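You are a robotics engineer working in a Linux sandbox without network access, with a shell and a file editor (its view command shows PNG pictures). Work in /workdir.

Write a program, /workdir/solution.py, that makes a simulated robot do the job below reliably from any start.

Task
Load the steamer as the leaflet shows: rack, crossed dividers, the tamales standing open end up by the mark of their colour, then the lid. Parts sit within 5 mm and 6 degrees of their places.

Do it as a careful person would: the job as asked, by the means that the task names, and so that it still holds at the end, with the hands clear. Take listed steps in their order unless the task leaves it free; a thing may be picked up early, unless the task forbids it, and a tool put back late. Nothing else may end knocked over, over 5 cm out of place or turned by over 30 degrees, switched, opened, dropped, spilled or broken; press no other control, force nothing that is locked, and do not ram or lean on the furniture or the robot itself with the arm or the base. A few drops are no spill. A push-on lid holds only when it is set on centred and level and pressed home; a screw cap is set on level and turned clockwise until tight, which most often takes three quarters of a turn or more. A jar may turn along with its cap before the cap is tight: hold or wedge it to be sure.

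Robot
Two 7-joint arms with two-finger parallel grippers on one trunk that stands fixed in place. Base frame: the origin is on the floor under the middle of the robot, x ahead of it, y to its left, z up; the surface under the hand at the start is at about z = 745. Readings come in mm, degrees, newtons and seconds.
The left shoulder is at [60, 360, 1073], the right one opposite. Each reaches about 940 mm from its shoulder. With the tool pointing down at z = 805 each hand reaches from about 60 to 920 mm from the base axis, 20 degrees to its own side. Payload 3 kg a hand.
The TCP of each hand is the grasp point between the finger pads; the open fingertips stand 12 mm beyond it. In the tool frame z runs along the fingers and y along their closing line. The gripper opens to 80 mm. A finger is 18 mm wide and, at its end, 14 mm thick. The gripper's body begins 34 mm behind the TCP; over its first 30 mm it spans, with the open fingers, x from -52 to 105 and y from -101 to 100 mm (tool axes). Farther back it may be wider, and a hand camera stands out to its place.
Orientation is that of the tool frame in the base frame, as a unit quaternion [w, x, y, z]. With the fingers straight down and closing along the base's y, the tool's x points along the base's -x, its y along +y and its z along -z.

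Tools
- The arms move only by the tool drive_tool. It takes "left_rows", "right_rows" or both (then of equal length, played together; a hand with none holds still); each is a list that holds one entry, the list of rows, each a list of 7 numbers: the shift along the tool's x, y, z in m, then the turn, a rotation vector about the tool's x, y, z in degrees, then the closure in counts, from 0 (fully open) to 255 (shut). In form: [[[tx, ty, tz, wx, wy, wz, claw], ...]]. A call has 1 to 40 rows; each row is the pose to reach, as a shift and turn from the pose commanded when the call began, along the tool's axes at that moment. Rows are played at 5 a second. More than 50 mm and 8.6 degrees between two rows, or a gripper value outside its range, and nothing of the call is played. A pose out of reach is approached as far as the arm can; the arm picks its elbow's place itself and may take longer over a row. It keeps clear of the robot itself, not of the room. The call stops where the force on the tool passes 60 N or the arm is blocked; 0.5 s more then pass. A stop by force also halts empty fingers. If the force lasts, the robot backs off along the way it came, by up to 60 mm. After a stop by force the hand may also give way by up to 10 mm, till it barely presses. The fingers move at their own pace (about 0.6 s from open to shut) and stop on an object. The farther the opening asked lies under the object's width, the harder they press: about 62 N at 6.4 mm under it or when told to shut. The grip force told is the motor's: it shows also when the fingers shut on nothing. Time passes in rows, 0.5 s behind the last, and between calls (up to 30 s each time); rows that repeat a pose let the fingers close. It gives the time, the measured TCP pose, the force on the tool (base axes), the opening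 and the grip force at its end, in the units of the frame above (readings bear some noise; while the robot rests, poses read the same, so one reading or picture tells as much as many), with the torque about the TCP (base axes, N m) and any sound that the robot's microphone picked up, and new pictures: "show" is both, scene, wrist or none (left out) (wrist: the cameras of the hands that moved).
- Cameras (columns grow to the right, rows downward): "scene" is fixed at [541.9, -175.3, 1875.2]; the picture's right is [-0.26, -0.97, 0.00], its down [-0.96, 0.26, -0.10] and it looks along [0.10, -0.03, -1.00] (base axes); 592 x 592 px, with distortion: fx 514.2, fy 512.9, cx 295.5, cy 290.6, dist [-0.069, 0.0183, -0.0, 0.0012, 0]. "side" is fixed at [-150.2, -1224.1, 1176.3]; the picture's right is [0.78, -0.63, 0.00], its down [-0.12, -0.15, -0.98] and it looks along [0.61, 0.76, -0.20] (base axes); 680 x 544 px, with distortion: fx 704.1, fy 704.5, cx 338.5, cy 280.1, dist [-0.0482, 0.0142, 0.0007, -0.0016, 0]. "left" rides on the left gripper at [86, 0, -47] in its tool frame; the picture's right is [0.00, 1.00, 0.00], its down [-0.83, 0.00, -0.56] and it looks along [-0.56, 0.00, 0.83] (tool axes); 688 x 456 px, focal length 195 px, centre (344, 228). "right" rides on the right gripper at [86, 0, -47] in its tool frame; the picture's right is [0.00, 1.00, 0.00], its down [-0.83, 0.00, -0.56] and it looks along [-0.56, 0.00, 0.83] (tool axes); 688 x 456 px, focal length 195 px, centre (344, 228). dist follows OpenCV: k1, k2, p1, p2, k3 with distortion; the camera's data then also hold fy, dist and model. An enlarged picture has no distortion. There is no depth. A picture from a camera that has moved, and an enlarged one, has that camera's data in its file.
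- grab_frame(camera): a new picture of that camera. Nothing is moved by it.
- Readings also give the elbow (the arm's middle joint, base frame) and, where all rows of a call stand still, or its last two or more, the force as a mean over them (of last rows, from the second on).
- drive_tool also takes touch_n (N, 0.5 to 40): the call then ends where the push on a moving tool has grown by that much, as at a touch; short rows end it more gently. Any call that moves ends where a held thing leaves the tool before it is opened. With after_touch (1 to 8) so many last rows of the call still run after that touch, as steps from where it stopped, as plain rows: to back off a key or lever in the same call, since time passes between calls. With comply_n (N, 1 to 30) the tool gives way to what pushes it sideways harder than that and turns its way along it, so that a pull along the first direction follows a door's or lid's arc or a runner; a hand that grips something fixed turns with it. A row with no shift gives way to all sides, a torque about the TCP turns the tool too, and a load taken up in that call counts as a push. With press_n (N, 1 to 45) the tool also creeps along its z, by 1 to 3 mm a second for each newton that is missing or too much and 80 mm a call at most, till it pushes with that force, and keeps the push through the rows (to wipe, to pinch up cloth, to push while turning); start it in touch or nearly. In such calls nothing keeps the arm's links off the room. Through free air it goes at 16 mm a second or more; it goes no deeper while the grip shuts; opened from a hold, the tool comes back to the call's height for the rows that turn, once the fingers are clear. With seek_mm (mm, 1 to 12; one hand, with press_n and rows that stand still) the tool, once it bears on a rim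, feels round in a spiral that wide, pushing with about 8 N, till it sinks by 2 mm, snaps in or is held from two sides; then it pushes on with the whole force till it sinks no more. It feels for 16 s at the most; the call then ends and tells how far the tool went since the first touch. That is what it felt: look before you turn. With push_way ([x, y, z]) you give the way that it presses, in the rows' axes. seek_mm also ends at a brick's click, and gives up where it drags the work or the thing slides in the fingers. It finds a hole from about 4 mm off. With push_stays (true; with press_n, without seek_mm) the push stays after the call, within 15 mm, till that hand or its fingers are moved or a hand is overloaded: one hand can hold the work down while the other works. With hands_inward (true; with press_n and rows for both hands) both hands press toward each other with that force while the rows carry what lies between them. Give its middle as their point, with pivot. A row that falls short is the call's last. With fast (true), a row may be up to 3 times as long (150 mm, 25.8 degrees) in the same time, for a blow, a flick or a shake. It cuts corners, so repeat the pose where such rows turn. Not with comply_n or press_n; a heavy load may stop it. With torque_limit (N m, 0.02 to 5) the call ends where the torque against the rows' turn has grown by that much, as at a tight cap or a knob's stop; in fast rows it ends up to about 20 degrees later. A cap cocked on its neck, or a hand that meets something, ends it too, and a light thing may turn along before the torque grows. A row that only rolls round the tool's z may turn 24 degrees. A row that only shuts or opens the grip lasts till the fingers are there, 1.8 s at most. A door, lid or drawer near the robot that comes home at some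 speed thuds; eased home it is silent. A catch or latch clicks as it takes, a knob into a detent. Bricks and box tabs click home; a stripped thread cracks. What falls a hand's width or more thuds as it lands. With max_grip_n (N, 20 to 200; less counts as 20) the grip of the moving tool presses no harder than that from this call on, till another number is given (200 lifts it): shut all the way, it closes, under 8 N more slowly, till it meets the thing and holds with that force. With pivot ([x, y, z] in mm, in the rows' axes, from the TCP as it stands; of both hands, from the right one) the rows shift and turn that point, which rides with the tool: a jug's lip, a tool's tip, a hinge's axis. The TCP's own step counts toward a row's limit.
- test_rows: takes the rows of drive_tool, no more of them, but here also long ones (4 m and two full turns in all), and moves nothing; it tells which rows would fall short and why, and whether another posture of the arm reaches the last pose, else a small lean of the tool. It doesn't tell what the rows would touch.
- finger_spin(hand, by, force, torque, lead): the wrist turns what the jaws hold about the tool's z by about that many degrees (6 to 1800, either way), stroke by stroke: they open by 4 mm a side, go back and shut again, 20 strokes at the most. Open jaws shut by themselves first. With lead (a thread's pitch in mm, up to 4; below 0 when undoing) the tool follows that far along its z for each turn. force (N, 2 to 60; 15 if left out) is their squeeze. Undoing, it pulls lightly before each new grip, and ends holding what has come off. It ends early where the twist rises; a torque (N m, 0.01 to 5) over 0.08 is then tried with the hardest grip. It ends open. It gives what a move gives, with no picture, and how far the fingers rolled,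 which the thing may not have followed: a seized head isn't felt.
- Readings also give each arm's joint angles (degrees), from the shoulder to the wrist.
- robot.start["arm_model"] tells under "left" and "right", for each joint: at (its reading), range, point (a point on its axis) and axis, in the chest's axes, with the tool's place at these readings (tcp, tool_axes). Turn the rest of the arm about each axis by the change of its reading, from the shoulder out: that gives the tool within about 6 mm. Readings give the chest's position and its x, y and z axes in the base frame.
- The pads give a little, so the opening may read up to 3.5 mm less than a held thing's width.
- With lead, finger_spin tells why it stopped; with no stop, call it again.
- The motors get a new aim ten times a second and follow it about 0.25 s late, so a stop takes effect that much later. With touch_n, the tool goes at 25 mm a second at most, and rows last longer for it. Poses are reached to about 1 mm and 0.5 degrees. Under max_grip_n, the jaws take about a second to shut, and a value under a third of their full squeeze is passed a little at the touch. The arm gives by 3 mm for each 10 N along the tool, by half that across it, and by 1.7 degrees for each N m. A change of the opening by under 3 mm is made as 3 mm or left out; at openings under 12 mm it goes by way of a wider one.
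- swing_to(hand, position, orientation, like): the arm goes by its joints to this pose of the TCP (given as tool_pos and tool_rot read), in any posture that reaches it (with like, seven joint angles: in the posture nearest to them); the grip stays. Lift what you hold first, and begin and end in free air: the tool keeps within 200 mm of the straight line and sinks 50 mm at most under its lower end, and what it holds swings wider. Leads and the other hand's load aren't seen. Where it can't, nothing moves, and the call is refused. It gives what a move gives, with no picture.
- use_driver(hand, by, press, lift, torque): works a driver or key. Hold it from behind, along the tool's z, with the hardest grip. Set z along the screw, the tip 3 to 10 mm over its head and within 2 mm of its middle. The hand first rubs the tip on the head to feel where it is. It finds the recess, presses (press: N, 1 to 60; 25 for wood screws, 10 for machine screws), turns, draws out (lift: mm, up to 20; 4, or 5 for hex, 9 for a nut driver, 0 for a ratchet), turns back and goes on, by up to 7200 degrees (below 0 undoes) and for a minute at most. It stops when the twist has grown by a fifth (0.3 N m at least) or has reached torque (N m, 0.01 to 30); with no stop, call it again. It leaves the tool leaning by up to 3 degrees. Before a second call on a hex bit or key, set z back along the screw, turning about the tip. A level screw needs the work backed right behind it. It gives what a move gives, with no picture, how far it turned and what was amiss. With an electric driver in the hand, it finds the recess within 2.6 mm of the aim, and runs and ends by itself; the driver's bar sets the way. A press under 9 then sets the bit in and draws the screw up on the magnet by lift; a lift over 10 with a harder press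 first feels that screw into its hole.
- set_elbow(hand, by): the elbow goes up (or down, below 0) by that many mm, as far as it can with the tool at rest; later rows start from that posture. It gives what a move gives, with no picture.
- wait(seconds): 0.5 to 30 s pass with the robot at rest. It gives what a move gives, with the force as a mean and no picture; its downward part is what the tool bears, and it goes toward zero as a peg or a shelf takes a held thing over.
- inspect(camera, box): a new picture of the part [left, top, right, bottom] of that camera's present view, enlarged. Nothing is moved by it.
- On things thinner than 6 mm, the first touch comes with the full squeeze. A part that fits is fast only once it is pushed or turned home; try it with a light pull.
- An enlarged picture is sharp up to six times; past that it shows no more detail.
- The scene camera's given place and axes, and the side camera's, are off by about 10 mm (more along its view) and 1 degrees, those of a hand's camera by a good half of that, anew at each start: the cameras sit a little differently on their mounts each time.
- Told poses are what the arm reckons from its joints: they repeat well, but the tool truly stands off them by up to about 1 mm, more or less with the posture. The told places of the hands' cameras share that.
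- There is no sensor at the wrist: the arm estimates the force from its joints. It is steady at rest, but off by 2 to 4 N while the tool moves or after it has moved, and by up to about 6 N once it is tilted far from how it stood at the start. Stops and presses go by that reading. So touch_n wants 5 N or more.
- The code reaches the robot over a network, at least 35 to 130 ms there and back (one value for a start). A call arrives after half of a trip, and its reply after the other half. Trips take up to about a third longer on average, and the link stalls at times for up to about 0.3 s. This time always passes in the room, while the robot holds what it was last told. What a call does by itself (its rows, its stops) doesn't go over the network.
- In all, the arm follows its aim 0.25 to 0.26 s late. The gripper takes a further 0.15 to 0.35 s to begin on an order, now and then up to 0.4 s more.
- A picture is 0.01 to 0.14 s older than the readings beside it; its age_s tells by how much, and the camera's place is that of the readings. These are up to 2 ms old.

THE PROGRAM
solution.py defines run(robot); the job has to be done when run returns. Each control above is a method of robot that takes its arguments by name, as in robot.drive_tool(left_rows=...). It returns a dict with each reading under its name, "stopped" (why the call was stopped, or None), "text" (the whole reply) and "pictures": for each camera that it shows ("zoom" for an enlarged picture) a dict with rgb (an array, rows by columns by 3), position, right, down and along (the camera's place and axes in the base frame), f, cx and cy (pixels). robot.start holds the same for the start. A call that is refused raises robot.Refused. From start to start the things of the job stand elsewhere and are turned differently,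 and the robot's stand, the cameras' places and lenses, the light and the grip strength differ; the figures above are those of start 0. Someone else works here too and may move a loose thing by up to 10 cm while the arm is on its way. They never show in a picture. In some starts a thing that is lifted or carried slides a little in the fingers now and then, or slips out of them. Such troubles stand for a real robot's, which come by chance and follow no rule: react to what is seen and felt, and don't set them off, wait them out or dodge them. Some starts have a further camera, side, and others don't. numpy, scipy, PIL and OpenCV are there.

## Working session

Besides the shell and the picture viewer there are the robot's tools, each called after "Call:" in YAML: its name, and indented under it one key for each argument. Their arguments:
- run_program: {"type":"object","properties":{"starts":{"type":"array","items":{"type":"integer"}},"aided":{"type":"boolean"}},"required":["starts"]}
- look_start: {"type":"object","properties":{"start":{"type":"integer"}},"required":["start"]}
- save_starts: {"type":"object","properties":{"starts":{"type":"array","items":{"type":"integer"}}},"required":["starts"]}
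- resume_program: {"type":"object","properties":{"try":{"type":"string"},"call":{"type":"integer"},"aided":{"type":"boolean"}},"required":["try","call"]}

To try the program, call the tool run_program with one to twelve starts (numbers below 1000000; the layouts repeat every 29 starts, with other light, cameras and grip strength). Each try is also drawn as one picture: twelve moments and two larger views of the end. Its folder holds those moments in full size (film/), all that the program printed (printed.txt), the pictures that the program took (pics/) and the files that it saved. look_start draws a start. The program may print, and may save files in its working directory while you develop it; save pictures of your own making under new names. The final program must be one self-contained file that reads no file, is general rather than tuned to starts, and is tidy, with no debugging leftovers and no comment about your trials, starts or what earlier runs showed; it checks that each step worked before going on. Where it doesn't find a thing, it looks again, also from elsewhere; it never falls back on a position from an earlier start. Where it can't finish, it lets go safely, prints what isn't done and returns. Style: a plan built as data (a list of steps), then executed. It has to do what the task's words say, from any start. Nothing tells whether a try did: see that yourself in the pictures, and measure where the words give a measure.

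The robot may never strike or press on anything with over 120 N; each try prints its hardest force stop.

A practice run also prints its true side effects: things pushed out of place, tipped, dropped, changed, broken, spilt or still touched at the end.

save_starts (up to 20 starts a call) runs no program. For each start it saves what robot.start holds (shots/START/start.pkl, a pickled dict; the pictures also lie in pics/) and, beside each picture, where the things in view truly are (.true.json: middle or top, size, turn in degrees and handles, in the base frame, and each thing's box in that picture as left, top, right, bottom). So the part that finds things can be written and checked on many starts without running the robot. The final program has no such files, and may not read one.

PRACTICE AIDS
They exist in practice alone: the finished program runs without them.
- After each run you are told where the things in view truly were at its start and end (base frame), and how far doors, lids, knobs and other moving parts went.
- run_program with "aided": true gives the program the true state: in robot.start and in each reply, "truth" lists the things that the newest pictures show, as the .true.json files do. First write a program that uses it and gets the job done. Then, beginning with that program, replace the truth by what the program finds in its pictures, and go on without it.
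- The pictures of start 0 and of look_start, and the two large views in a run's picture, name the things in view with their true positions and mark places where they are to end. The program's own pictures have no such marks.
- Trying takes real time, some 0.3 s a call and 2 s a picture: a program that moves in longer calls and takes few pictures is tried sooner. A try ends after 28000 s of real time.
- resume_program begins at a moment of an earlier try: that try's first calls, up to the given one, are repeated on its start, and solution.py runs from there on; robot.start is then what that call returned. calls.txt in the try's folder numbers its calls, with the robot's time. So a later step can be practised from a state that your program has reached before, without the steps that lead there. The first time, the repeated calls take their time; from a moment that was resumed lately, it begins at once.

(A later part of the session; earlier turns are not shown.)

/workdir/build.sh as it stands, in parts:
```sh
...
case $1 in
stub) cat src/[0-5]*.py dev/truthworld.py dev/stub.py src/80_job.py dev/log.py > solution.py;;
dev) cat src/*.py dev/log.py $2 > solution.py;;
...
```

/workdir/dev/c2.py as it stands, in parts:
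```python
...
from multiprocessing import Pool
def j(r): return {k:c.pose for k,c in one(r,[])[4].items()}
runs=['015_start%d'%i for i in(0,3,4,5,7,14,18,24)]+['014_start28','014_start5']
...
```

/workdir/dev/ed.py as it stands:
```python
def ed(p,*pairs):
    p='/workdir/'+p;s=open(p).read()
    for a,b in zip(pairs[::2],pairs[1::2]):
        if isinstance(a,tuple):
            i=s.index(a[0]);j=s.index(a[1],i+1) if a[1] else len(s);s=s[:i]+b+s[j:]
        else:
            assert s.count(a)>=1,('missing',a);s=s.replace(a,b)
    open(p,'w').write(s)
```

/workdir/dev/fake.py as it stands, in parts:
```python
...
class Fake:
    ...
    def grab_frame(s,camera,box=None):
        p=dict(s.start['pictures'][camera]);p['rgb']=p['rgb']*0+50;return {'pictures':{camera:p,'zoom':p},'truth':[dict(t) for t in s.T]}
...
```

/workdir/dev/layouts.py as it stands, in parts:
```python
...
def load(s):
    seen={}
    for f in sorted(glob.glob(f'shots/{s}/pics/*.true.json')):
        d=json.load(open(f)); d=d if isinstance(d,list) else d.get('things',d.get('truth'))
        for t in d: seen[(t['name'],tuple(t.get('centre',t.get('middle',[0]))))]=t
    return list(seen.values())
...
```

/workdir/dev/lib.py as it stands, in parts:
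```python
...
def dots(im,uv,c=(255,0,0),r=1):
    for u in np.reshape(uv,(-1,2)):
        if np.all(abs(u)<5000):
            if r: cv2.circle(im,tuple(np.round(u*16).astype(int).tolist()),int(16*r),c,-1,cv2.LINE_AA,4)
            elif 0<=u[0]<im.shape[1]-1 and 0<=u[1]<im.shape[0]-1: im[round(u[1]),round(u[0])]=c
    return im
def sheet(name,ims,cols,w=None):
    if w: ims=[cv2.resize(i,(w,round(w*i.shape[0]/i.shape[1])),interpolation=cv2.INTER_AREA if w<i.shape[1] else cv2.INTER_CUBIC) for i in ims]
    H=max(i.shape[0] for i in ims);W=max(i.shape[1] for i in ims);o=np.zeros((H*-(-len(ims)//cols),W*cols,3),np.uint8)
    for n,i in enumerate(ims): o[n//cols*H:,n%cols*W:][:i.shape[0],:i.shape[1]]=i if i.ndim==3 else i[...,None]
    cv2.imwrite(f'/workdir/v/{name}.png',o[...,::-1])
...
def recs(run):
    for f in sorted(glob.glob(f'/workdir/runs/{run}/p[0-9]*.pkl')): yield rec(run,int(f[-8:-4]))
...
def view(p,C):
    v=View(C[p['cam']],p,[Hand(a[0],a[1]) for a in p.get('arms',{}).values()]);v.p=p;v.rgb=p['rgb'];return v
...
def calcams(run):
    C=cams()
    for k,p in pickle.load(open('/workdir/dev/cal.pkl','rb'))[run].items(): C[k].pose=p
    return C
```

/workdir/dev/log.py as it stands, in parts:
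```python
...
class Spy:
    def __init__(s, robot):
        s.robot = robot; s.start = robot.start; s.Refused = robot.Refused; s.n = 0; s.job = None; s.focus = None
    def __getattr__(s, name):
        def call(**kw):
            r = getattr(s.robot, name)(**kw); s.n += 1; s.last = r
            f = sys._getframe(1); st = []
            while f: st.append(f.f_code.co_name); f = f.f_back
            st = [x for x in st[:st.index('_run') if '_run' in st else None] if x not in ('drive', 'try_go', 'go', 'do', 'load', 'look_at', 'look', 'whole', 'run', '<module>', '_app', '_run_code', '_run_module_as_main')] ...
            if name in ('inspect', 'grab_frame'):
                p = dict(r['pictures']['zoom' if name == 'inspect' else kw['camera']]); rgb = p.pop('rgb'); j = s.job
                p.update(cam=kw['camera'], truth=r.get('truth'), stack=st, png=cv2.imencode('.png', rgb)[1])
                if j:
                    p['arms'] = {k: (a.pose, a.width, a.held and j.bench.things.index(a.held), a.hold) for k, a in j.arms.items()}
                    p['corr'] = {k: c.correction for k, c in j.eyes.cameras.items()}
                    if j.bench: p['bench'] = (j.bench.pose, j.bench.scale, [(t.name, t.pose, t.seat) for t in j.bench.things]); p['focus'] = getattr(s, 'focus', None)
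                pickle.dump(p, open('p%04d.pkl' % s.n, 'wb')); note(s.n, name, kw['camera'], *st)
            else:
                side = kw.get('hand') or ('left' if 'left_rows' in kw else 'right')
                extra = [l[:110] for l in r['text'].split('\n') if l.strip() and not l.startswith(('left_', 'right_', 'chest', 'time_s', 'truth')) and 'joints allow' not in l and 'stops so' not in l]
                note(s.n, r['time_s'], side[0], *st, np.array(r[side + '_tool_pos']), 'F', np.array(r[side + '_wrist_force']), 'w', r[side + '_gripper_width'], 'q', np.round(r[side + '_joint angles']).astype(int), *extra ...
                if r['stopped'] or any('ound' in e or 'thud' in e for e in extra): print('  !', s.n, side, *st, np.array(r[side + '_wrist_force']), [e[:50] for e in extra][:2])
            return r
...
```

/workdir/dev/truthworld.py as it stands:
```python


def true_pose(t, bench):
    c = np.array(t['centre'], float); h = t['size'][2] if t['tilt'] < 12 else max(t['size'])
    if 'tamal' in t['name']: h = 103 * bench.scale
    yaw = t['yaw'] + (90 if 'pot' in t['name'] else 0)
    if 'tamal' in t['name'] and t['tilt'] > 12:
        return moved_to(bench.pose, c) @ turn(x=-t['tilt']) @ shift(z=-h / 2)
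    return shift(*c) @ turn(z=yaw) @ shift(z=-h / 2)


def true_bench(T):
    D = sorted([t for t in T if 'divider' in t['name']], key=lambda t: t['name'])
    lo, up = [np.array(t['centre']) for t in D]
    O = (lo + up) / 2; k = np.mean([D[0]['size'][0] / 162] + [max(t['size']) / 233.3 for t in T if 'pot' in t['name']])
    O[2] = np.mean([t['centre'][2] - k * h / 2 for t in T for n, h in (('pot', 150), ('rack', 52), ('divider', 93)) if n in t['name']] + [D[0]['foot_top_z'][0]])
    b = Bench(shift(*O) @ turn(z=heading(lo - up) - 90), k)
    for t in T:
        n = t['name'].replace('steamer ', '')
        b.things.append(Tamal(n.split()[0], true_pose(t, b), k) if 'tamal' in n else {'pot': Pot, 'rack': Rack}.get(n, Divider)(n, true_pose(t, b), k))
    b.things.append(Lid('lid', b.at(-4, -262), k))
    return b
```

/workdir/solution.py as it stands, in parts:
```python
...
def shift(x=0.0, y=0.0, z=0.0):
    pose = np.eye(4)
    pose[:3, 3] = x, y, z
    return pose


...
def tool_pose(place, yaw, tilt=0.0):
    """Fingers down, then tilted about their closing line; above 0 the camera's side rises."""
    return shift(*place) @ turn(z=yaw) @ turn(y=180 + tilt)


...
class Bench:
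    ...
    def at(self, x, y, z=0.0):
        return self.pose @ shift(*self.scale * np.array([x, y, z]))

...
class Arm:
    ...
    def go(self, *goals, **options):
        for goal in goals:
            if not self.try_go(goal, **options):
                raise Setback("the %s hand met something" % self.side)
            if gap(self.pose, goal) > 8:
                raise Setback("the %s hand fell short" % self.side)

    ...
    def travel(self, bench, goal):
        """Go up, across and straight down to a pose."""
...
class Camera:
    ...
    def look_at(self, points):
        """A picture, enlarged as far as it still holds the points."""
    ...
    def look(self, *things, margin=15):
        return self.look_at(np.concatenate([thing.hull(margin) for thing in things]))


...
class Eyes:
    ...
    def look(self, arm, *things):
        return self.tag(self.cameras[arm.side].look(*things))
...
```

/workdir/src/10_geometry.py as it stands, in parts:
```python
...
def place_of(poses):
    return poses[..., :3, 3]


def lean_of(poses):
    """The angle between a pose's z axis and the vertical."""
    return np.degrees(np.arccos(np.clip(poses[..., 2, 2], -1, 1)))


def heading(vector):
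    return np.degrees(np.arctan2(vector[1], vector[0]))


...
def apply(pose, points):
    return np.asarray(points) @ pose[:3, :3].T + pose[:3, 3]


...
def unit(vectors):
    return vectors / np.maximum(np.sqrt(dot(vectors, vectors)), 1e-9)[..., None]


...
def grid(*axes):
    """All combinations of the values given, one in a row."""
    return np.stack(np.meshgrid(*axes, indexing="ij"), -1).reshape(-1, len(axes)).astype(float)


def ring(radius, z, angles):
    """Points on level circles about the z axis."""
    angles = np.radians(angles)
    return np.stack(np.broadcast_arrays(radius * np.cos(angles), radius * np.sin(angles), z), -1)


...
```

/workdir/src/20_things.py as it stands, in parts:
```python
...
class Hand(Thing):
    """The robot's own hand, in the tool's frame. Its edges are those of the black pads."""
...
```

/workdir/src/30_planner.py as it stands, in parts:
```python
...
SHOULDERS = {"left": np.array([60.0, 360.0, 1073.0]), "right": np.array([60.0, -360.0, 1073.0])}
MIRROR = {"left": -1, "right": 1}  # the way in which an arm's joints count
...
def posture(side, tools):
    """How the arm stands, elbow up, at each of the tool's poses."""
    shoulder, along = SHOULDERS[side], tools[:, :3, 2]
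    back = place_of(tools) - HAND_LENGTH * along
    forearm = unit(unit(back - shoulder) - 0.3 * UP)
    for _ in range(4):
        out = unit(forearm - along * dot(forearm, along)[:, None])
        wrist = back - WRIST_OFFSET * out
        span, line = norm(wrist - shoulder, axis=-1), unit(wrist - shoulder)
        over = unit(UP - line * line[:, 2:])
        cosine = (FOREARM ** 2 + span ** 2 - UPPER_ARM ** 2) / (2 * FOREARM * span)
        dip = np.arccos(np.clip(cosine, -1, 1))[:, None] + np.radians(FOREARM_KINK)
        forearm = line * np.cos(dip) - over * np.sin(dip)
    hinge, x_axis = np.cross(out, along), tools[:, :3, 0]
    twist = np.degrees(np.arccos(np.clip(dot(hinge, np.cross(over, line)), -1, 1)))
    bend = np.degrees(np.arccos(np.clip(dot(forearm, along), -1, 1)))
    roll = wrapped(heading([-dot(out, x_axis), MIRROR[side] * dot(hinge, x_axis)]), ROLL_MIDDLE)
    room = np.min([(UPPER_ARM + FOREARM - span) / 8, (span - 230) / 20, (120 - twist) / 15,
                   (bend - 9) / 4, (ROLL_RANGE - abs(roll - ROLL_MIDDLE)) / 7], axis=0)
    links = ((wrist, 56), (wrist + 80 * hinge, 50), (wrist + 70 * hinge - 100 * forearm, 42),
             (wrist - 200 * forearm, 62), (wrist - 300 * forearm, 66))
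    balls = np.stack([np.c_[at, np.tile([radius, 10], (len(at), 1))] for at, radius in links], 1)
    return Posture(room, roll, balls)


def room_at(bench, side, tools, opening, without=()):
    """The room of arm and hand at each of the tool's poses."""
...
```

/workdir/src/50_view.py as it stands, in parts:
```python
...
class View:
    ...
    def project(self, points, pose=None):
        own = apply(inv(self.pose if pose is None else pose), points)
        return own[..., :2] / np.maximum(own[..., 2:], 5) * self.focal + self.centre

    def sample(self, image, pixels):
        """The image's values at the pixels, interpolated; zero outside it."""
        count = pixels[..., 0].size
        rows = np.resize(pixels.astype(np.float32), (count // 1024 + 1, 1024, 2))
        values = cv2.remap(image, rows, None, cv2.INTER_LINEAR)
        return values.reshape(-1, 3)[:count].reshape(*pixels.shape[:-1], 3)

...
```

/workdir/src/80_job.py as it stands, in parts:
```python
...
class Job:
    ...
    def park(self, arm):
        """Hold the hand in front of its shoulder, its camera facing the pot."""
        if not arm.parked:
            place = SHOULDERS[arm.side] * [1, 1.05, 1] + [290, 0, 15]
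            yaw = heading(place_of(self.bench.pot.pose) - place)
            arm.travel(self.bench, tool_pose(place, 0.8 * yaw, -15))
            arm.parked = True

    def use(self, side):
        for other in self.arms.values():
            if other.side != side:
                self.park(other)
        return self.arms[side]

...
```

View /workdir/v/a8.png

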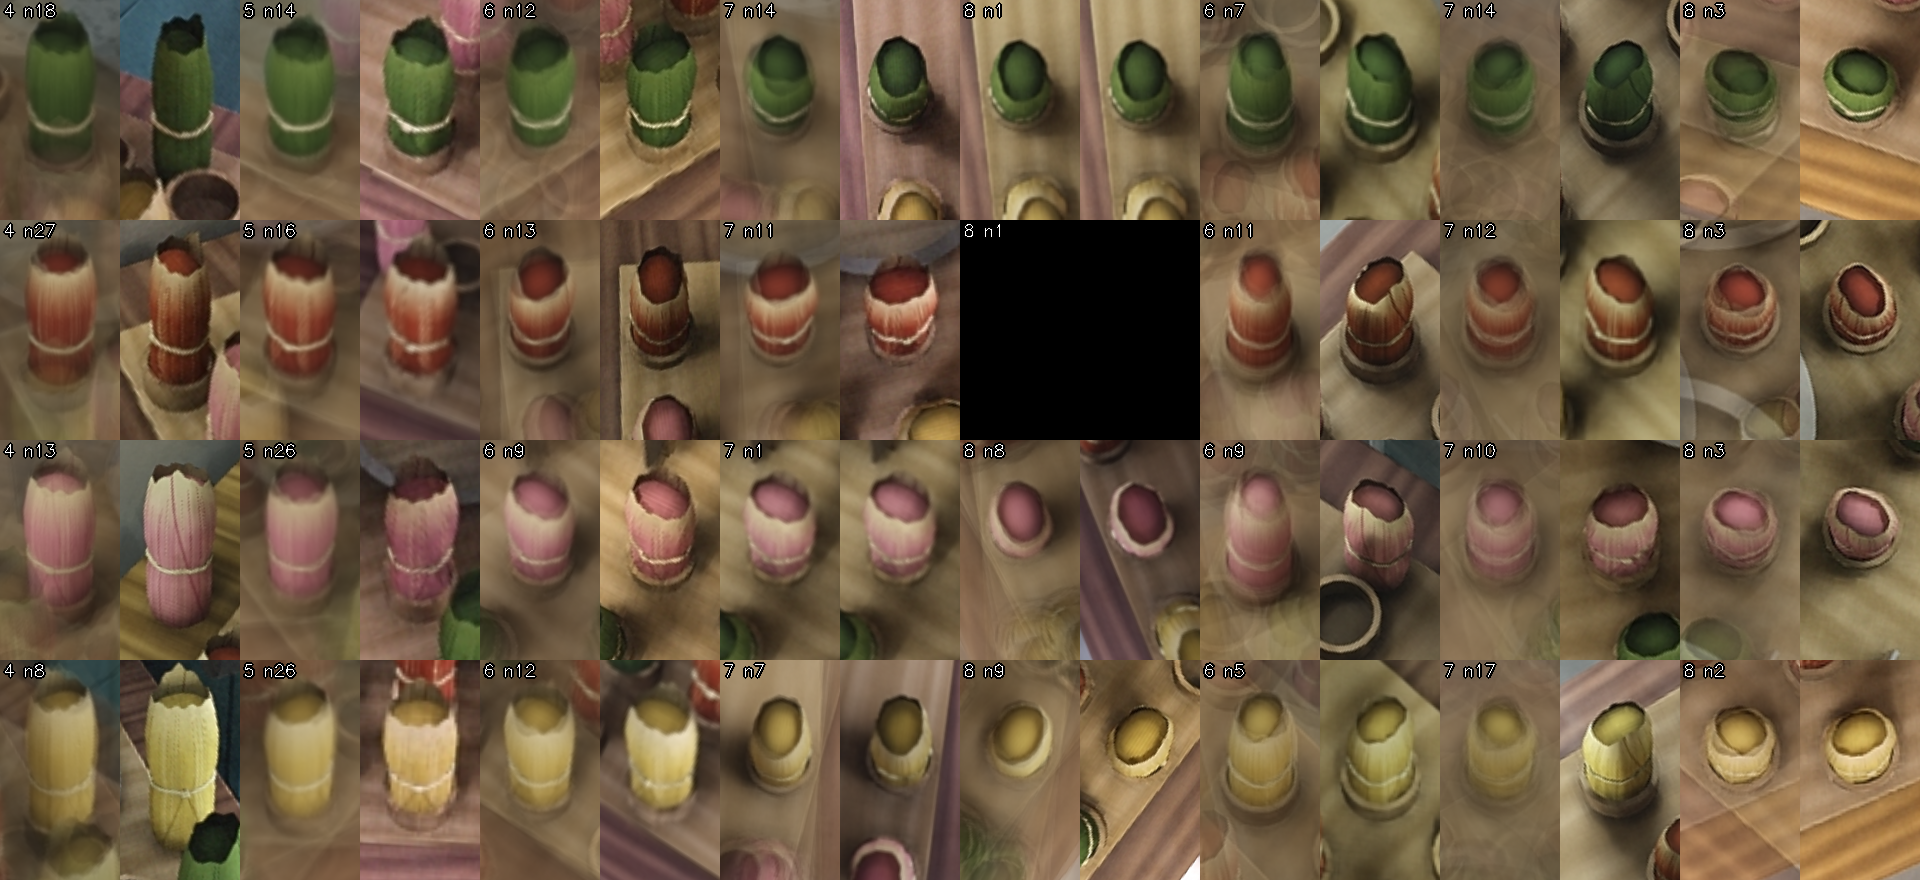

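```bash
cd /workdir; cat > dev/t.py <<'E'
from lib import *
import layouts,itertools
im=np.full((700,1400,3),255,np.uint8);col=dict(green=(0,160,0),red=(220,0,0),pink=(255,100,220),yellow=(220,200,0),board=(150,110,60),table=(70,30,0),rack=(0,0,255))
A={}
for run in ['015_start%d'%i for i in(0,3,4,5,7,14,18,24)]+['014_start28']:
    b=true_bench(layouts.load(int(run[9:])));C=calcams(run)
    for p in itertools.islice(recs(run),3,14):
        if 'dist' in p: continue
        v=view(p,C);eye=place_of(v.pose);S=[]
        def add(n,P):
            px=v.project(P)
            if px.min()>0 and (px<v.size).all(): S.append((n,np.median(v.sample(v.shades,px),0)))
        for t in b.things:
            if 'tamal' in t.name and lean_of(t.pose)<3 and unit(eye-place_of(t.pose))[2]>.75:
                add(t.colour,place_of(t.pose)+t.scale*np.r_[ring(16,[[50],[58],[66]],heading(eye-place_of(t.pose))+np.array([-40,0,40])).reshape(-1,3),ring(4,92,range(0,360,90))])
        add('board',apply(b.pose,b.scale*grid((-215,-210),range(-100,100,10),[0])));add('table',apply(b.pose,b.scale*grid((-235,-245),range(-100,100,10),[-9])));add('rack',apply(b.pose,b.scale*(ring(60,27,range(0,360,20))+[5,255,0])))
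        bo=dict(S).get('board')
        for n,s in S:
            dots(im,[250+s[1]*180,600-s[2]*180],col[n],2.5);A.setdefault(n,[]).append(s)
            if bo is not None: dots(im,[1000+(s-bo)[1]*180,400-(s-bo)[2]*180],col[n],2.5)
for n,a in A.items(): print(n,np.median(a,0),np.std(a,0))
sheet('a9',[im],1,1000)
E
export OMP_NUM_THREADS=1;python3 dev/t.py
```

```text
green [ 5.79 -0.28  0.84] [0.18 0.1  0.12]
red [5.96 1.05 1.03] [0.19 0.17 0.19]
pink [6.51 0.69 0.47] [0.19 0.12 0.13]
yellow [6.52 0.29 1.21] [0.2  0.08 0.17]
board [6.77 0.24 0.61] [0.09 0.07 0.14]
table [6.51 0.46 0.71] [0.17 0.1  0.33]
rack [6.26 0.02 0.09] [0.23 0.07 0.11]
```

View /workdir/v/a9.png

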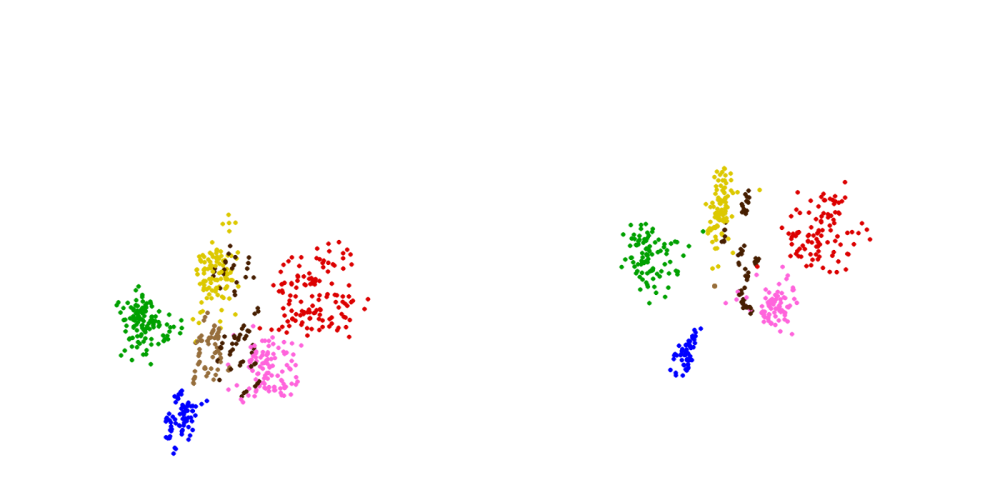

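```bash
cd /workdir; python3 - <<'E'
import sys;sys.path.insert(0,'dev')
from ed import ed
ed('src/30_planner.py','''    links = ((wrist, 56), (wrist + 80 * hinge, 50), (wrist + 70 * hinge - 100 * forearm, 42),''','''    bulge = MIRROR[side] * hinge
    links = ((wrist, 56), (wrist + 80 * bulge, 50), (wrist + 70 * bulge - 100 * forearm, 42),''')
ed('dev/log.py',"s.start = robot.start; s.Refused","s.start = dict(robot.start); s.start['pictures'] = {c: robot.start['pictures'].get(c) or robot.grab_frame(camera=c)['pictures'][c] for c in ('scene', 'left', 'right')}; s.Refused",
"c.correction for","c.pose for")
E
cat > dev/x1.py <<'E'

class Eyes:
    def __init__(self, robot, arms):
        self.cameras = {n: Camera(robot, n, arms) for n in ('scene', 'left', 'right')}
def _run(robot):
    job = Job(robot); C = job.eyes.cameras
    for arm in job.arms.values():
        back = arm.aim[0, 3] - 330
        arm.go(shift(-back, -0.12 * back * np.sign(SHOULDERS[arm.side][1]), max(1080 - arm.aim[2, 3], 0)) @ arm.aim)
    C['scene'].look_at(grid((480, 1020), (-800, 550), [750]))
    job.bench = b = true_bench(robot.last['truth'])
    for side, sg in (('right', -1), ('left', 1)):
        arm = job.use(side)
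        for x, y, z, yaw in ((-210, 90, 260, 0), (-100, 235, 250, 0), (-270, 270, 250, 0)):
            c = np.array([tool_pose(place_of(b.at(x - d, sg * y, z)), yaw) for d in range(0, 200, 15)])
            arm.travel(b, c[np.argmax(room_at(b, side, c, 80) > 2)]); C[side].look(b, margin=150)
        C[side].look(Hand(arm.pose, 80), margin=14)
    job.park(arm)
    for y in (220, -220): C['scene'].look_at(apply(b.pose, grid((-280, 110), (y - 240, y + 240), (0, 100))))
    for side in job.arms: C[side].look(b.pot, margin=100)
E
cat src/[0-5]*.py dev/truthworld.py src/80_job.py dev/log.py dev/x1.py > solution.py
```

```text
(no output)
```

Call:
run_program:
  starts: [29,30,39,45,47,53,57,50,51,48,36,52]
  aided: true

```text
start 29: the program ran to its end; ended at 32 s after 24 calls; force stops 0; side effects: none; picture: runs/028_start29/film.png
truly, at the start (base frame, mm): steamer pot middle [795.0, -249.0, 829.0], turned -93.0 degrees; steamer rack middle [844.0, -35.0, 781.0], turned 1.0 degrees; lower divider middle [838.0, -134.0, 801.0], turned -3.0 degrees; upper divider middle [826.0, -399.0, 801.0], turned -3.0 degrees; green tamal middle [656.0, -655.0, 797.0], turned 2.0 degrees; green tamal middle [586.0, -436.0, 797.0], turned 61.0 degrees; green tamal middle [714.0, -18.0, 806.0], turned -93.0 degrees; red tamal middle [692.0, -507.0, 806.0], turned -93.0 degrees; red tamal middle [711.0, -85.0, 806.0], turned -93.0 degrees; red tamal middle [652.0, 52.0, 806.0], turned -93.0 degrees; pink tamal middle [695.0, -440.0, 806.0], turned -93.0 degrees; pink tamal middle [717.0, 49.0, 806.0], turned -93.0 degrees; pink tamal middle [649.0, -15.0, 806.0], turned -93.0 degrees; yellow tamal middle [689.0, -574.0, 806.0], turned -93.0 degrees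; yellow tamal middle [627.0, -504.0, 806.0], turned -93.0 degrees; yellow tamal middle [646.0, -82.0, 806.0], turned -93.0 degrees
truly, at the end (base frame, mm): steamer pot middle [795.0, -249.0, 829.0], turned -93.0 degrees; steamer rack middle [844.0, -35.0, 781.0], turned 1.0 degrees; lower divider middle [838.0, -134.0, 801.0], turned -3.0 degrees; upper divider middle [826.0, -399.0, 801.0], turned -3.0 degrees; green tamal middle [656.0, -655.0, 797.0], turned 2.0 degrees; green tamal middle [586.0, -436.0, 797.0], turned 61.0 degrees; green tamal middle [714.0, -18.0, 806.0], turned -93.0 degrees; red tamal middle [692.0, -507.0, 806.0], turned -93.0 degrees; red tamal middle [711.0, -85.0, 806.0], turned -93.0 degrees; red tamal middle [652.0, 52.0, 806.0], turned -93.0 degrees; pink tamal middle [695.0, -440.0, 806.0], turned -93.0 degrees; pink tamal middle [717.0, 49.0, 806.0], turned -93.0 degrees; pink tamal middle [649.0, -15.0, 806.0], turned -93.0 degrees; yellow tamal middle [689.0, -574.0, 806.0], turned -93.0 degrees; yellow tamal middle [627.0, -504.0, 806.0], turned -93.0 degrees; yellow tamal middle [646.0, -82.0, 806.0], turned -93.0 degrees

start 30: the program ran to its end; ended at 33 s after 25 calls; force stops 0; side effects: none; picture: runs/028_start30/film.png
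truly, at the start (base frame, mm): steamer pot middle [741.0, -203.0, 832.0], turned 88.0 degrees; steamer rack middle [887.0, 56.0, 783.0], turned -95.0 degrees; lower divider middle [871.0, -67.0, 803.0], turned -5.0 degrees; upper divider middle [848.0, -333.0, 803.0], turned -5.0 degrees; green tamal middle [664.0, -525.0, 808.0], turned 92.0 degrees; green tamal middle [649.0, -362.0, 808.0], turned -95.0 degrees; green tamal middle [752.0, 55.0, 808.0], turned -95.0 degrees; red tamal middle [709.0, -435.0, 808.0], turned -95.0 degrees; red tamal middle [746.0, -12.0, 808.0], turned -95.0 degrees; red tamal middle [692.0, 129.0, 808.0], turned -95.0 degrees; pink tamal middle [715.0, -368.0, 808.0], turned -95.0 degrees; pink tamal middle [764.0, 222.0, 789.0], turned -71.0 degrees; pink tamal middle [686.0, 61.0, 808.0], turned -95.0 degrees; yellow tamal middle [715.0, -586.0, 799.0], turned -64.0 degrees; yellow tamal middle [643.0, -430.0, 808.0], turned -95.0 degrees; yellow tamal middle [680.0, -6.0, 808.0], turned -95.0 degrees
truly, at the end (base frame, mm): steamer pot middle [741.0, -203.0, 832.0], turned 88.0 degrees; steamer rack middle [887.0, 56.0, 783.0], turned -95.0 degrees; lower divider middle [871.0, -67.0, 803.0], turned -5.0 degrees; upper divider middle [848.0, -333.0, 803.0], turned -5.0 degrees; green tamal middle [664.0, -525.0, 808.0], turned 92.0 degrees; green tamal middle [649.0, -362.0, 808.0], turned -95.0 degrees; green tamal middle [752.0, 55.0, 808.0], turned -95.0 degrees; red tamal middle [709.0, -435.0, 808.0], turned -95.0 degrees; red tamal middle [746.0, -12.0, 808.0], turned -95.0 degrees; red tamal middle [692.0, 129.0, 808.0], turned -95.0 degrees; pink tamal middle [715.0, -368.0, 808.0], turned -95.0 degrees; pink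 tamal middle [764.0, 222.0, 789.0], turned -71.0 degrees; pink tamal middle [686.0, 61.0, 808.0], turned -95.0 degrees; yellow tamal middle [715.0, -586.0, 799.0], turned -64.0 degrees; yellow tamal middle [643.0, -430.0, 808.0], turned -95.0 degrees; yellow tamal middle [680.0, -6.0, 808.0], turned -95.0 degrees

start 39: the program ran to its end; ended at 30 s after 25 calls; force stops 0; side effects: none; picture: runs/028_start39/film.png
truly, at the start (base frame, mm): steamer pot middle [765.0, -79.0, 841.0], turned -93.0 degrees; steamer rack middle [856.0, 188.0, 790.0], turned -93.0 degrees; lower divider middle [845.0, 59.0, 812.0], turned -3.0 degrees; upper divider middle [832.0, -220.0, 812.0], turned -3.0 degrees; green tamal middle [643.0, -448.0, 816.0], turned 117.0 degrees; green tamal middle [625.0, -260.0, 816.0], turned -93.0 degrees; green tamal middle [715.0, 182.0, 816.0], turned -93.0 degrees; red tamal middle [691.0, -334.0, 816.0], turned -93.0 degrees; red tamal middle [712.0, 111.0, 816.0], turned -93.0 degrees; red tamal middle [649.0, 256.0, 816.0], turned -93.0 degrees; pink tamal middle [694.0, -263.0, 816.0], turned -93.0 degrees; pink tamal middle [764.0, 342.0, 805.0], turned 5.0 degrees; pink tamal middle [646.0, 185.0, 816.0], turned -93.0 degrees; yellow tamal middle [718.0, -484.0, 807.0], turned -141.0 degrees; yellow tamal middle [622.0, -331.0, 816.0], turned -93.0 degrees; yellow tamal middle [643.0, 114.0, 816.0], turned -93.0 degrees
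truly, at the end (base frame, mm): steamer pot middle [765.0, -79.0, 841.0], turned -93.0 degrees; steamer rack middle [856.0, 188.0, 790.0], turned -93.0 degrees; lower divider middle [845.0, 59.0, 812.0], turned -3.0 degrees; upper divider middle [832.0, -220.0, 812.0], turned -3.0 degrees; green tamal middle [643.0, -448.0, 816.0], turned 117.0 degrees; green tamal middle [625.0, -260.0, 816.0], turned -93.0 degrees; green tamal middle [715.0, 182.0, 816.0], turned -93.0 degrees; red tamal middle [691.0, -334.0, 816.0], turned -93.0 degrees; red tamal middle [712.0, 111.0, 816.0], turned -93.0 degrees; red tamal middle [649.0, 256.0, 816.0], turned -93.0 degrees; pink tamal middle [694.0, -263.0, 816.0], turned -93.0 degrees; pink tamal middle [764.0, 342.0, 805.0], turned 5.0 degrees; pink tamal middle [646.0, 185.0, 816.0], turned -93.0 degrees; yellow tamal middle [718.0, -484.0, 807.0], turned -141.0 degrees; yellow tamal middle [622.0, -331.0, 816.0], turned -93.0 degrees; yellow tamal middle [643.0, 114.0, 816.0], turned -93.0 degrees

start 45: the program ran to its end; ended at 31 s after 25 calls; force stops 0; side effects: none; picture: runs/028_start45/film.png
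truly, at the start (base frame, mm): steamer pot middle [777.0, -157.0, 832.0], turned 94.0 degrees; steamer rack middle [857.0, 90.0, 782.0], turned -91.0 degrees; lower divider middle [850.0, -36.0, 803.0], turned -1.0 degrees; upper divider middle [843.0, -308.0, 803.0], turned -1.0 degrees; green tamal middle [635.0, -575.0, 798.0], turned -113.0 degrees; green tamal middle [643.0, -351.0, 808.0], turned -91.0 degrees; green tamal middle [720.0, 81.0, 808.0], turned -91.0 degrees; red tamal middle [709.0, -421.0, 808.0], turned -91.0 degrees; red tamal middle [719.0, 12.0, 808.0], turned -91.0 degrees; red tamal middle [655.0, 151.0, 808.0], turned -91.0 degrees; pink tamal middle [710.0, -352.0, 808.0], turned -91.0 degrees; pink tamal middle [800.0, 241.0, 790.0], turned 74.0 degrees; pink tamal middle [653.0, 82.0, 808.0], turned -91.0 degrees; yellow tamal middle [699.0, -536.0, 808.0], turned 130.0 degrees; yellow tamal middle [642.0, -420.0, 808.0], turned -91.0 degrees; yellow tamal middle [652.0, 13.0, 808.0], turned -91.0 degrees
truly, at the end (base frame, mm): steamer pot middle [777.0, -157.0, 832.0], turned 94.0 degrees; steamer rack middle [857.0, 90.0, 782.0], turned -91.0 degrees; lower divider middle [850.0, -36.0, 803.0], turned -1.0 degrees; upper divider middle [843.0, -308.0, 803.0], turned -1.0 degrees; green tamal middle [635.0, -575.0, 798.0], turned -113.0 degrees; green tamal middle [643.0, -351.0, 808.0], turned -91.0 degrees; green tamal middle [720.0, 81.0, 808.0], turned -91.0 degrees; red tamal middle [709.0, -421.0, 808.0], turned -91.0 degrees; red tamal middle [719.0, 12.0, 808.0], turned -91.0 degrees; red tamal middle [655.0, 151.0, 808.0], turned -91.0 degrees; pink tamal middle [710.0, -352.0, 808.0], turned -91.0 degrees; pink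 tamal middle [800.0, 241.0, 790.0], turned 74.0 degrees; pink tamal middle [653.0, 82.0, 808.0], turned -91.0 degrees; yellow tamal middle [699.0, -536.0, 808.0], turned 130.0 degrees; yellow tamal middle [642.0, -420.0, 808.0], turned -91.0 degrees; yellow tamal middle [652.0, 13.0, 808.0], turned -91.0 degrees

start 47: the program ran to its end; ended at 32 s after 25 calls; force stops 0; side effects: none; picture: runs/028_start47/film.png
truly, at the start (base frame, mm): steamer pot middle [742.0, -76.0, 844.0], turned -87.0 degrees; steamer rack middle [836.0, 207.0, 792.0], turned -85.0 degrees; lower divider middle [842.0, 76.0, 814.0], turned 5.0 degrees; upper divider middle [865.0, -206.0, 814.0], turned 5.0 degrees; green tamal middle [726.0, -488.0, 809.0], turned 84.0 degrees; green tamal middle [662.0, -272.0, 819.0], turned -85.0 degrees; green tamal middle [695.0, 182.0, 819.0], turned -85.0 degrees; red tamal middle [738.0, -338.0, 819.0], turned -85.0 degrees; red tamal middle [701.0, 111.0, 819.0], turned -85.0 degrees; red tamal middle [620.0, 248.0, 819.0], turned -85.0 degrees; pink tamal middle [732.0, -267.0, 819.0], turned -85.0 degrees; pink tamal middle [711.0, 345.0, 809.0], turned -133.0 degrees; pink tamal middle [626.0, 177.0, 819.0], turned -85.0 degrees; yellow tamal middle [840.0, -449.0, 819.0], turned 0.0 degrees; yellow tamal middle [668.0, -344.0, 819.0], turned -85.0 degrees; yellow tamal middle [632.0, 105.0, 819.0], turned -85.0 degrees
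truly, at the end (base frame, mm): steamer pot middle [742.0, -76.0, 844.0], turned -87.0 degrees; steamer rack middle [836.0, 207.0, 792.0], turned -85.0 degrees; lower divider middle [842.0, 76.0, 814.0], turned 5.0 degrees; upper divider middle [865.0, -206.0, 814.0], turned 5.0 degrees; green tamal middle [726.0, -488.0, 809.0], turned 84.0 degrees; green tamal middle [662.0, -272.0, 819.0], turned -85.0 degrees; green tamal middle [695.0, 182.0, 819.0], turned -85.0 degrees; red tamal middle [738.0, -338.0, 819.0], turned -85.0 degrees; red tamal middle [701.0, 111.0, 819.0], turned -85.0 degrees; red tamal middle [620.0, 248.0, 819.0], turned -85.0 degrees; pink tamal middle [732.0, -267.0, 819.0], turned -85.0 degrees; pink tamal middle [711.0, 345.0, 809.0], turned -133.0 degrees; pink tamal middle [626.0, 177.0, 819.0], turned -85.0 degrees; yellow tamal middle [840.0, -449.0, 819.0], turned 0.0 degrees; yellow tamal middle [668.0, -344.0, 819.0], turned -85.0 degrees; yellow tamal middle [632.0, 105.0, 819.0], turned -85.0 degrees

start 53: the program ran to its end; ended at 31 s after 25 calls; force stops 0; side effects: none; picture: runs/028_start53/film.png
truly, at the start (base frame, mm): steamer pot middle [765.0, -111.0, 836.0], turned -89.0 degrees; steamer rack middle [836.0, 147.0, 787.0], turned -89.0 degrees; lower divider middle [833.0, 24.0, 808.0], turned 1.0 degrees; upper divider middle [837.0, -241.0, 808.0], turned 1.0 degrees; green tamal middle [726.0, -509.0, 803.0], turned -112.0 degrees; green tamal middle [643.0, -290.0, 812.0], turned -89.0 degrees; green tamal middle [702.0, 133.0, 812.0], turned -89.0 degrees; red tamal middle [710.0, -356.0, 812.0], turned -89.0 degrees; red tamal middle [703.0, 66.0, 812.0], turned -89.0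 degrees; red tamal middle [636.0, 199.0, 812.0], turned -89.0 degrees; pink tamal middle [709.0, -289.0, 812.0], turned -89.0 degrees; pink tamal middle [769.0, 302.0, 793.0], turned -159.0 degrees; pink tamal middle [637.0, 132.0, 812.0], turned -89.0 degrees; yellow tamal middle [711.0, -423.0, 812.0], turned -89.0 degrees; yellow tamal middle [644.0, -357.0, 812.0], turned -89.0 degrees; yellow tamal middle [638.0, 65.0, 812.0], turned -89.0 degrees
truly, at the end (base frame, mm): steamer pot middle [765.0, -111.0, 836.0], turned -89.0 degrees; steamer rack middle [836.0, 147.0, 787.0], turned -89.0 degrees; lower divider middle [833.0, 24.0, 808.0], turned 1.0 degrees; upper divider middle [837.0, -241.0, 808.0], turned 1.0 degrees; green tamal middle [726.0, -509.0, 803.0], turned -112.0 degrees; green tamal middle [643.0, -290.0, 812.0], turned -89.0 degrees; green tamal middle [702.0, 133.0, 812.0], turned -89.0 degrees; red tamal middle [710.0, -356.0, 812.0], turned -89.0 degrees; red tamal middle [703.0, 66.0, 812.0], turned -89.0 degrees; red tamal middle [636.0, 199.0, 812.0], turned -89.0 degrees; pink tamal middle [709.0, -289.0, 812.0], turned -89.0 degrees; pink tamal middle [769.0, 302.0, 793.0], turned -159.0 degrees; pink tamal middle [637.0, 132.0, 812.0], turned -89.0 degrees; yellow tamal middle [711.0, -423.0, 812.0], turned -89.0 degrees; yellow tamal middle [644.0, -357.0, 812.0], turned -89.0 degrees; yellow tamal middle [638.0, 65.0, 812.0], turned -89.0 degrees

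start 57: the program ran to its end; ended at 29 s after 25 calls; force stops 0; side effects: none; picture: runs/028_start57/film.png
truly, at the start (base frame, mm): steamer pot middle [735.0, -138.0, 822.0], turned -97.0 degrees; steamer rack middle [839.0, 110.0, 773.0], turned -97.0 degrees; lower divider middle [820.0, -12.0, 793.0], turned -7.0 degrees; upper divider middle [789.0, -277.0, 793.0], turned -7.0 degrees; green tamal middle [594.0, -518.0, 789.0], turned 178.0 degrees; green tamal middle [590.0, -300.0, 798.0], turned -97.0 degrees; green tamal middle [704.0, 114.0, 798.0], turned -97.0 degrees; red tamal middle [647.0, -375.0, 798.0], turned -97.0 degrees; red tamal middle [697.0, 47.0, 798.0], turned -97.0 degrees; red tamal middle [647.0, 189.0, 798.0], turned -97.0 degrees; pink tamal middle [655.0, -308.0, 798.0], turned -97.0 degrees; pink tamal middle [793.0, 269.0, 774.0], turned -68.0 degrees; pink tamal middle [639.0, 121.0, 798.0], turned -97.0 degrees; yellow tamal middle [671.0, -536.0, 789.0], turned -135.0 degrees; yellow tamal middle [582.0, -368.0, 798.0], turned -97.0 degrees; yellow tamal middle [631.0, 54.0, 798.0], turned -97.0 degrees
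truly, at the end (base frame, mm): steamer pot middle [735.0, -138.0, 822.0], turned -97.0 degrees; steamer rack middle [839.0, 110.0, 773.0], turned -97.0 degrees; lower divider middle [820.0, -12.0, 793.0], turned -7.0 degrees; upper divider middle [789.0, -277.0, 793.0], turned -7.0 degrees; green tamal middle [594.0, -518.0, 789.0], turned 178.0 degrees; green tamal middle [590.0, -300.0, 798.0], turned -97.0 degrees; green tamal middle [704.0, 114.0, 798.0], turned -97.0 degrees; red tamal middle [647.0, -375.0, 798.0], turned -97.0 degrees; red tamal middle [697.0, 47.0, 798.0], turned -97.0 degrees; red tamal middle [647.0, 189.0, 798.0], turned -97.0 degrees; pink tamal middle [655.0, -308.0, 798.0], turned -97.0 degrees; pink tamal middle [793.0, 269.0, 774.0], turned -68.0 degrees; pink tamal middle [639.0, 121.0, 798.0], turned -97.0 degrees; yellow tamal middle [671.0, -536.0, 789.0], turned -135.0 degrees; yellow tamal middle [582.0, -368.0, 798.0], turned -97.0 degrees; yellow tamal middle [631.0, 54.0, 798.0], turned -97.0 degrees

start 50: the program ran to its end; ended at 32 s after 26 calls; force stops 0; side effects: none; picture: runs/028_start50/film.png
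truly, at the start (base frame, mm): steamer pot middle [753.0, -180.0, 828.0], turned -91.0 degrees; steamer rack middle [832.0, 73.0, 780.0], turned -91.0 degrees; lower divider middle [825.0, -48.0, 800.0], turned -1.0 degrees; upper divider middle [820.0, -311.0, 800.0], turned -1.0 degrees; green tamal middle [624.0, -486.0, 805.0], turned -91.0 degrees; green tamal middle [627.0, -353.0, 805.0], turned -91.0 degrees; green tamal middle [700.0, 64.0, 805.0], turned -91.0 degrees; red tamal middle [690.0, -421.0, 805.0], turned -91.0 degrees; red tamal middle [698.0, -3.0, 805.0], turned -91.0 degrees; red tamal middle [592.0, 128.0, 796.0], turned -91.0 degrees; pink tamal middle [691.0, -354.0, 805.0], turned -91.0 degrees; pink tamal middle [701.0, 130.0, 805.0], turned -91.0 degrees; pink tamal middle [635.0, 65.0, 805.0], turned -91.0 degrees; yellow tamal middle [689.0, -487.0, 805.0], turned -91.0 degrees; yellow tamal middle [625.0, -419.0, 805.0], turned -91.0 degrees; yellow tamal middle [634.0, -2.0, 805.0], turned -91.0 degrees
truly, at the end (base frame, mm): steamer pot middle [753.0, -180.0, 828.0], turned -91.0 degrees; steamer rack middle [832.0, 73.0, 780.0], turned -91.0 degrees; lower divider middle [825.0, -48.0, 800.0], turned -1.0 degrees; upper divider middle [820.0, -311.0, 800.0], turned -1.0 degrees; green tamal middle [624.0, -486.0, 805.0], turned -91.0 degrees; green tamal middle [627.0, -353.0, 805.0], turned -91.0 degrees; green tamal middle [700.0, 64.0, 805.0], turned -91.0 degrees; red tamal middle [690.0, -421.0, 805.0], turned -91.0 degrees; red tamal middle [698.0, -3.0, 805.0], turned -91.0 degrees; red tamal middle [592.0, 128.0, 796.0], turned -91.0 degrees; pink tamal middle [691.0, -354.0, 805.0], turned -91.0 degrees; pink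 tamal middle [701.0, 130.0, 805.0], turned -91.0 degrees; pink tamal middle [635.0, 65.0, 805.0], turned -91.0 degrees; yellow tamal middle [689.0, -487.0, 805.0], turned -91.0 degrees; yellow tamal middle [625.0, -419.0, 805.0], turned -91.0 degrees; yellow tamal middle [634.0, -2.0, 805.0], turned -91.0 degrees

start 51: the program ran to its end; ended at 34 s after 26 calls; force stops 0; side effects: none; picture: runs/028_start51/film.png
truly, at the start (base frame, mm): steamer pot middle [749.0, -278.0, 834.0], turned -93.0 degrees; steamer rack middle [840.0, -23.0, 784.0], turned -93.0 degrees; lower divider middle [828.0, -147.0, 805.0], turned -3.0 degrees; upper divider middle [812.0, -415.0, 805.0], turned -3.0 degrees; green tamal middle [615.0, -674.0, 800.0], turned -80.0 degrees; green tamal middle [568.0, -461.0, 800.0], turned 128.0 degrees; green tamal middle [705.0, -27.0, 810.0], turned -93.0 degrees; red tamal middle [675.0, -522.0, 810.0], turned -93.0 degrees; red tamal middle [701.0, -95.0, 810.0], turned -93.0 degrees; red tamal middle [642.0, 45.0, 810.0], turned -93.0 degrees; pink tamal middle [679.0, -454.0, 810.0], turned -93.0 degrees; pink tamal middle [714.0, 85.0, 810.0], turned -162.0 degrees; pink tamal middle [638.0, -23.0, 810.0], turned -93.0 degrees; yellow tamal middle [674.0, -637.0, 810.0], turned 84.0 degrees; yellow tamal middle [609.0, -518.0, 810.0], turned -93.0 degrees; yellow tamal middle [634.0, -91.0, 810.0], turned -93.0 degrees
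truly, at the end (base frame, mm): steamer pot middle [749.0, -278.0, 834.0], turned -93.0 degrees; steamer rack middle [840.0, -23.0, 784.0], turned -93.0 degrees; lower divider middle [828.0, -147.0, 805.0], turned -3.0 degrees; upper divider middle [812.0, -415.0, 805.0], turned -3.0 degrees; green tamal middle [615.0, -674.0, 800.0], turned -80.0 degrees; green tamal middle [568.0, -461.0, 800.0], turned 128.0 degrees; green tamal middle [705.0, -27.0, 810.0], turned -93.0 degrees; red tamal middle [675.0, -522.0, 810.0], turned -93.0 degrees; red tamal middle [701.0, -95.0, 810.0], turned -93.0 degrees; red tamal middle [642.0, 45.0, 810.0], turned -93.0 degrees; pink tamal middle [679.0, -454.0, 810.0], turned -93.0 degrees; pink tamal middle [714.0, 85.0, 810.0], turned -162.0 degrees; pink tamal middle [638.0, -23.0, 810.0], turned -93.0 degrees; yellow tamal middle [674.0, -637.0, 810.0], turned 84.0 degrees; yellow tamal middle [609.0, -518.0, 810.0], turned -93.0 degrees; yellow tamal middle [634.0, -91.0, 810.0], turned -93.0 degrees

start 48: the program ran to its end; ended at 30 s after 25 calls; force stops 0; side effects: none; picture: runs/028_start48/film.png
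truly, at the start (base frame, mm): steamer pot middle [748.0, -19.0, 836.0], turned -84.0 degrees; steamer rack middle [794.0, 247.0, 787.0], turned -84.0 degrees; lower divider middle [803.0, 124.0, 808.0], turned 6.0 degrees; upper divider middle [832.0, -142.0, 808.0], turned 6.0 degrees; green tamal middle [658.0, -345.0, 812.0], turned -84.0 degrees; green tamal middle [599.0, -219.0, 803.0], turned 127.0 degrees; green tamal middle [661.0, 220.0, 812.0], turned -84.0 degrees; red tamal middle [716.0, -271.0, 812.0], turned -84.0 degrees; red tamal middle [669.0, 153.0, 812.0], turned -84.0 degrees; red tamal middle [588.0, 280.0, 812.0], turned -84.0 degrees; pink tamal middle [708.0, -203.0, 812.0], turned -84.0 degrees; pink tamal middle [666.0, 330.0, 812.0], turned 137.0 degrees; pink tamal middle [596.0, 213.0, 812.0], turned -84.0 degrees; yellow tamal middle [729.0, -388.0, 812.0], turned 111.0 degrees; yellow tamal middle [650.0, -278.0, 812.0], turned -84.0 degrees; yellow tamal middle [603.0, 145.0, 812.0], turned -84.0 degrees
truly, at the end (base frame, mm): steamer pot middle [748.0, -19.0, 836.0], turned -84.0 degrees; steamer rack middle [794.0, 247.0, 787.0], turned -84.0 degrees; lower divider middle [803.0, 124.0, 808.0], turned 6.0 degrees; upper divider middle [832.0, -142.0, 808.0], turned 6.0 degrees; green tamal middle [658.0, -345.0, 812.0], turned -84.0 degrees; green tamal middle [599.0, -219.0, 803.0], turned 127.0 degrees; green tamal middle [661.0, 220.0, 812.0], turned -84.0 degrees; red tamal middle [716.0, -271.0, 812.0], turned -84.0 degrees; red tamal middle [669.0, 153.0, 812.0], turned -84.0 degrees; red tamal middle [588.0, 280.0, 812.0], turned -84.0 degrees; pink tamal middle [708.0, -203.0, 812.0], turned -84.0 degrees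; pink tamal middle [666.0, 330.0, 812.0], turned 137.0 degrees; pink tamal middle [596.0, 213.0, 812.0], turned -84.0 degrees; yellow tamal middle [729.0, -388.0, 812.0], turned 111.0 degrees; yellow tamal middle [650.0, -278.0, 812.0], turned -84.0 degrees; yellow tamal middle [603.0, 145.0, 812.0], turned -84.0 degrees

start 36: the program ran to its end; ended at 32 s after 25 calls; force stops 0; side effects: none; picture: runs/028_start36/film.png
truly, at the start (base frame, mm): steamer pot middle [773.0, -39.0, 828.0], turned -90.0 degrees; steamer rack middle [852.0, 235.0, 776.0], turned -90.0 degrees; lower divider middle [847.0, 104.0, 798.0], turned 0.0 degrees; upper divider middle [849.0, -182.0, 798.0], turned 0.0 degrees; green tamal middle [672.0, -401.0, 803.0], turned 136.0 degrees; green tamal middle [642.0, -229.0, 803.0], turned -90.0 degrees; green tamal middle [709.0, 222.0, 803.0], turned -90.0 degrees; red tamal middle [712.0, -301.0, 803.0], turned -90.0 degrees; red tamal middle [710.0, 150.0, 803.0], turned -90.0 degrees; red tamal middle [639.0, 293.0, 803.0], turned -90.0 degrees; pink tamal middle [712.0, -229.0, 803.0], turned -90.0 degrees; pink tamal middle [707.0, 334.0, 803.0], turned -178.0 degrees; pink tamal middle [639.0, 221.0, 803.0], turned -90.0 degrees; yellow tamal middle [766.0, -425.0, 803.0], turned -106.0 degrees; yellow tamal middle [642.0, -301.0, 803.0], turned -90.0 degrees; yellow tamal middle [640.0, 150.0, 803.0], turned -90.0 degrees
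truly, at the end (base frame, mm): steamer pot middle [773.0, -39.0, 828.0], turned -90.0 degrees; steamer rack middle [852.0, 235.0, 776.0], turned -90.0 degrees; lower divider middle [847.0, 104.0, 798.0], turned 0.0 degrees; upper divider middle [849.0, -182.0, 798.0], turned 0.0 degrees; green tamal middle [672.0, -401.0, 803.0], turned 136.0 degrees; green tamal middle [642.0, -229.0, 803.0], turned -90.0 degrees; green tamal middle [709.0, 222.0, 803.0], turned -90.0 degrees; red tamal middle [712.0, -301.0, 803.0], turned -90.0 degrees; red tamal middle [710.0, 150.0, 803.0], turned -90.0 degrees; red tamal middle [639.0, 293.0, 803.0], turned -90.0 degrees; pink tamal middle [712.0, -229.0, 803.0], turned -90.0 degrees; pink tamal middle [707.0, 334.0, 803.0], turned -178.0 degrees; pink tamal middle [639.0, 221.0, 803.0], turned -90.0 degrees; yellow tamal middle [766.0, -425.0, 803.0], turned -106.0 degrees; yellow tamal middle [642.0, -301.0, 803.0], turned -90.0 degrees; yellow tamal middle [640.0, 150.0, 803.0], turned -90.0 degrees

start 52: the program ran to its end; ended at 29 s after 25 calls; force stops 0; side effects: none; picture: runs/028_start52/film.png
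truly, at the start (base frame, mm): steamer pot middle [813.0, -147.0, 829.0], turned 92.0 degrees; steamer rack middle [833.0, 102.0, 779.0], turned -94.0 degrees; lower divider middle [820.0, -24.0, 800.0], turned -4.0 degrees; upper divider middle [802.0, -298.0, 800.0], turned -4.0 degrees; green tamal middle [593.0, -522.0, 805.0], turned -16.0 degrees; green tamal middle [599.0, -332.0, 805.0], turned -94.0 degrees; green tamal middle [695.0, 99.0, 805.0], turned -94.0 degrees; red tamal middle [661.0, -406.0, 805.0], turned -94.0 degrees; red tamal middle [690.0, 30.0, 805.0], turned -94.0 degrees; red tamal middle [632.0, 173.0, 805.0], turned -94.0 degrees; pink tamal middle [666.0, -337.0, 805.0], turned -94.0 degrees; pink tamal middle [752.0, 238.0, 795.0], turned -72.0 degrees; pink tamal middle [627.0, 103.0, 805.0], turned -94.0 degrees; yellow tamal middle [657.0, -476.0, 805.0], turned -94.0 degrees; yellow tamal middle [594.0, -402.0, 805.0], turned -94.0 degrees; yellow tamal middle [623.0, 34.0, 805.0], turned -94.0 degrees
truly, at the end (base frame, mm): steamer pot middle [813.0, -147.0, 829.0], turned 92.0 degrees; steamer rack middle [833.0, 102.0, 779.0], turned -94.0 degrees; lower divider middle [820.0, -24.0, 800.0], turned -4.0 degrees; upper divider middle [802.0, -298.0, 800.0], turned -4.0 degrees; green tamal middle [593.0, -522.0, 805.0], turned -16.0 degrees; green tamal middle [599.0, -332.0, 805.0], turned -94.0 degrees; green tamal middle [695.0, 99.0, 805.0], turned -94.0 degrees; red tamal middle [661.0, -406.0, 805.0], turned -94.0 degrees; red tamal middle [690.0, 30.0, 805.0], turned -94.0 degrees; red tamal middle [632.0, 173.0, 805.0], turned -94.0 degrees; pink tamal middle [666.0, -337.0, 805.0], turned -94.0 degrees;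 pink tamal middle [752.0, 238.0, 795.0], turned -72.0 degrees; pink tamal middle [627.0, 103.0, 805.0], turned -94.0 degrees; yellow tamal middle [657.0, -476.0, 805.0], turned -94.0 degrees; yellow tamal middle [594.0, -402.0, 805.0], turned -94.0 degrees; yellow tamal middle [623.0, 34.0, 805.0], turned -94.0 degrees
```

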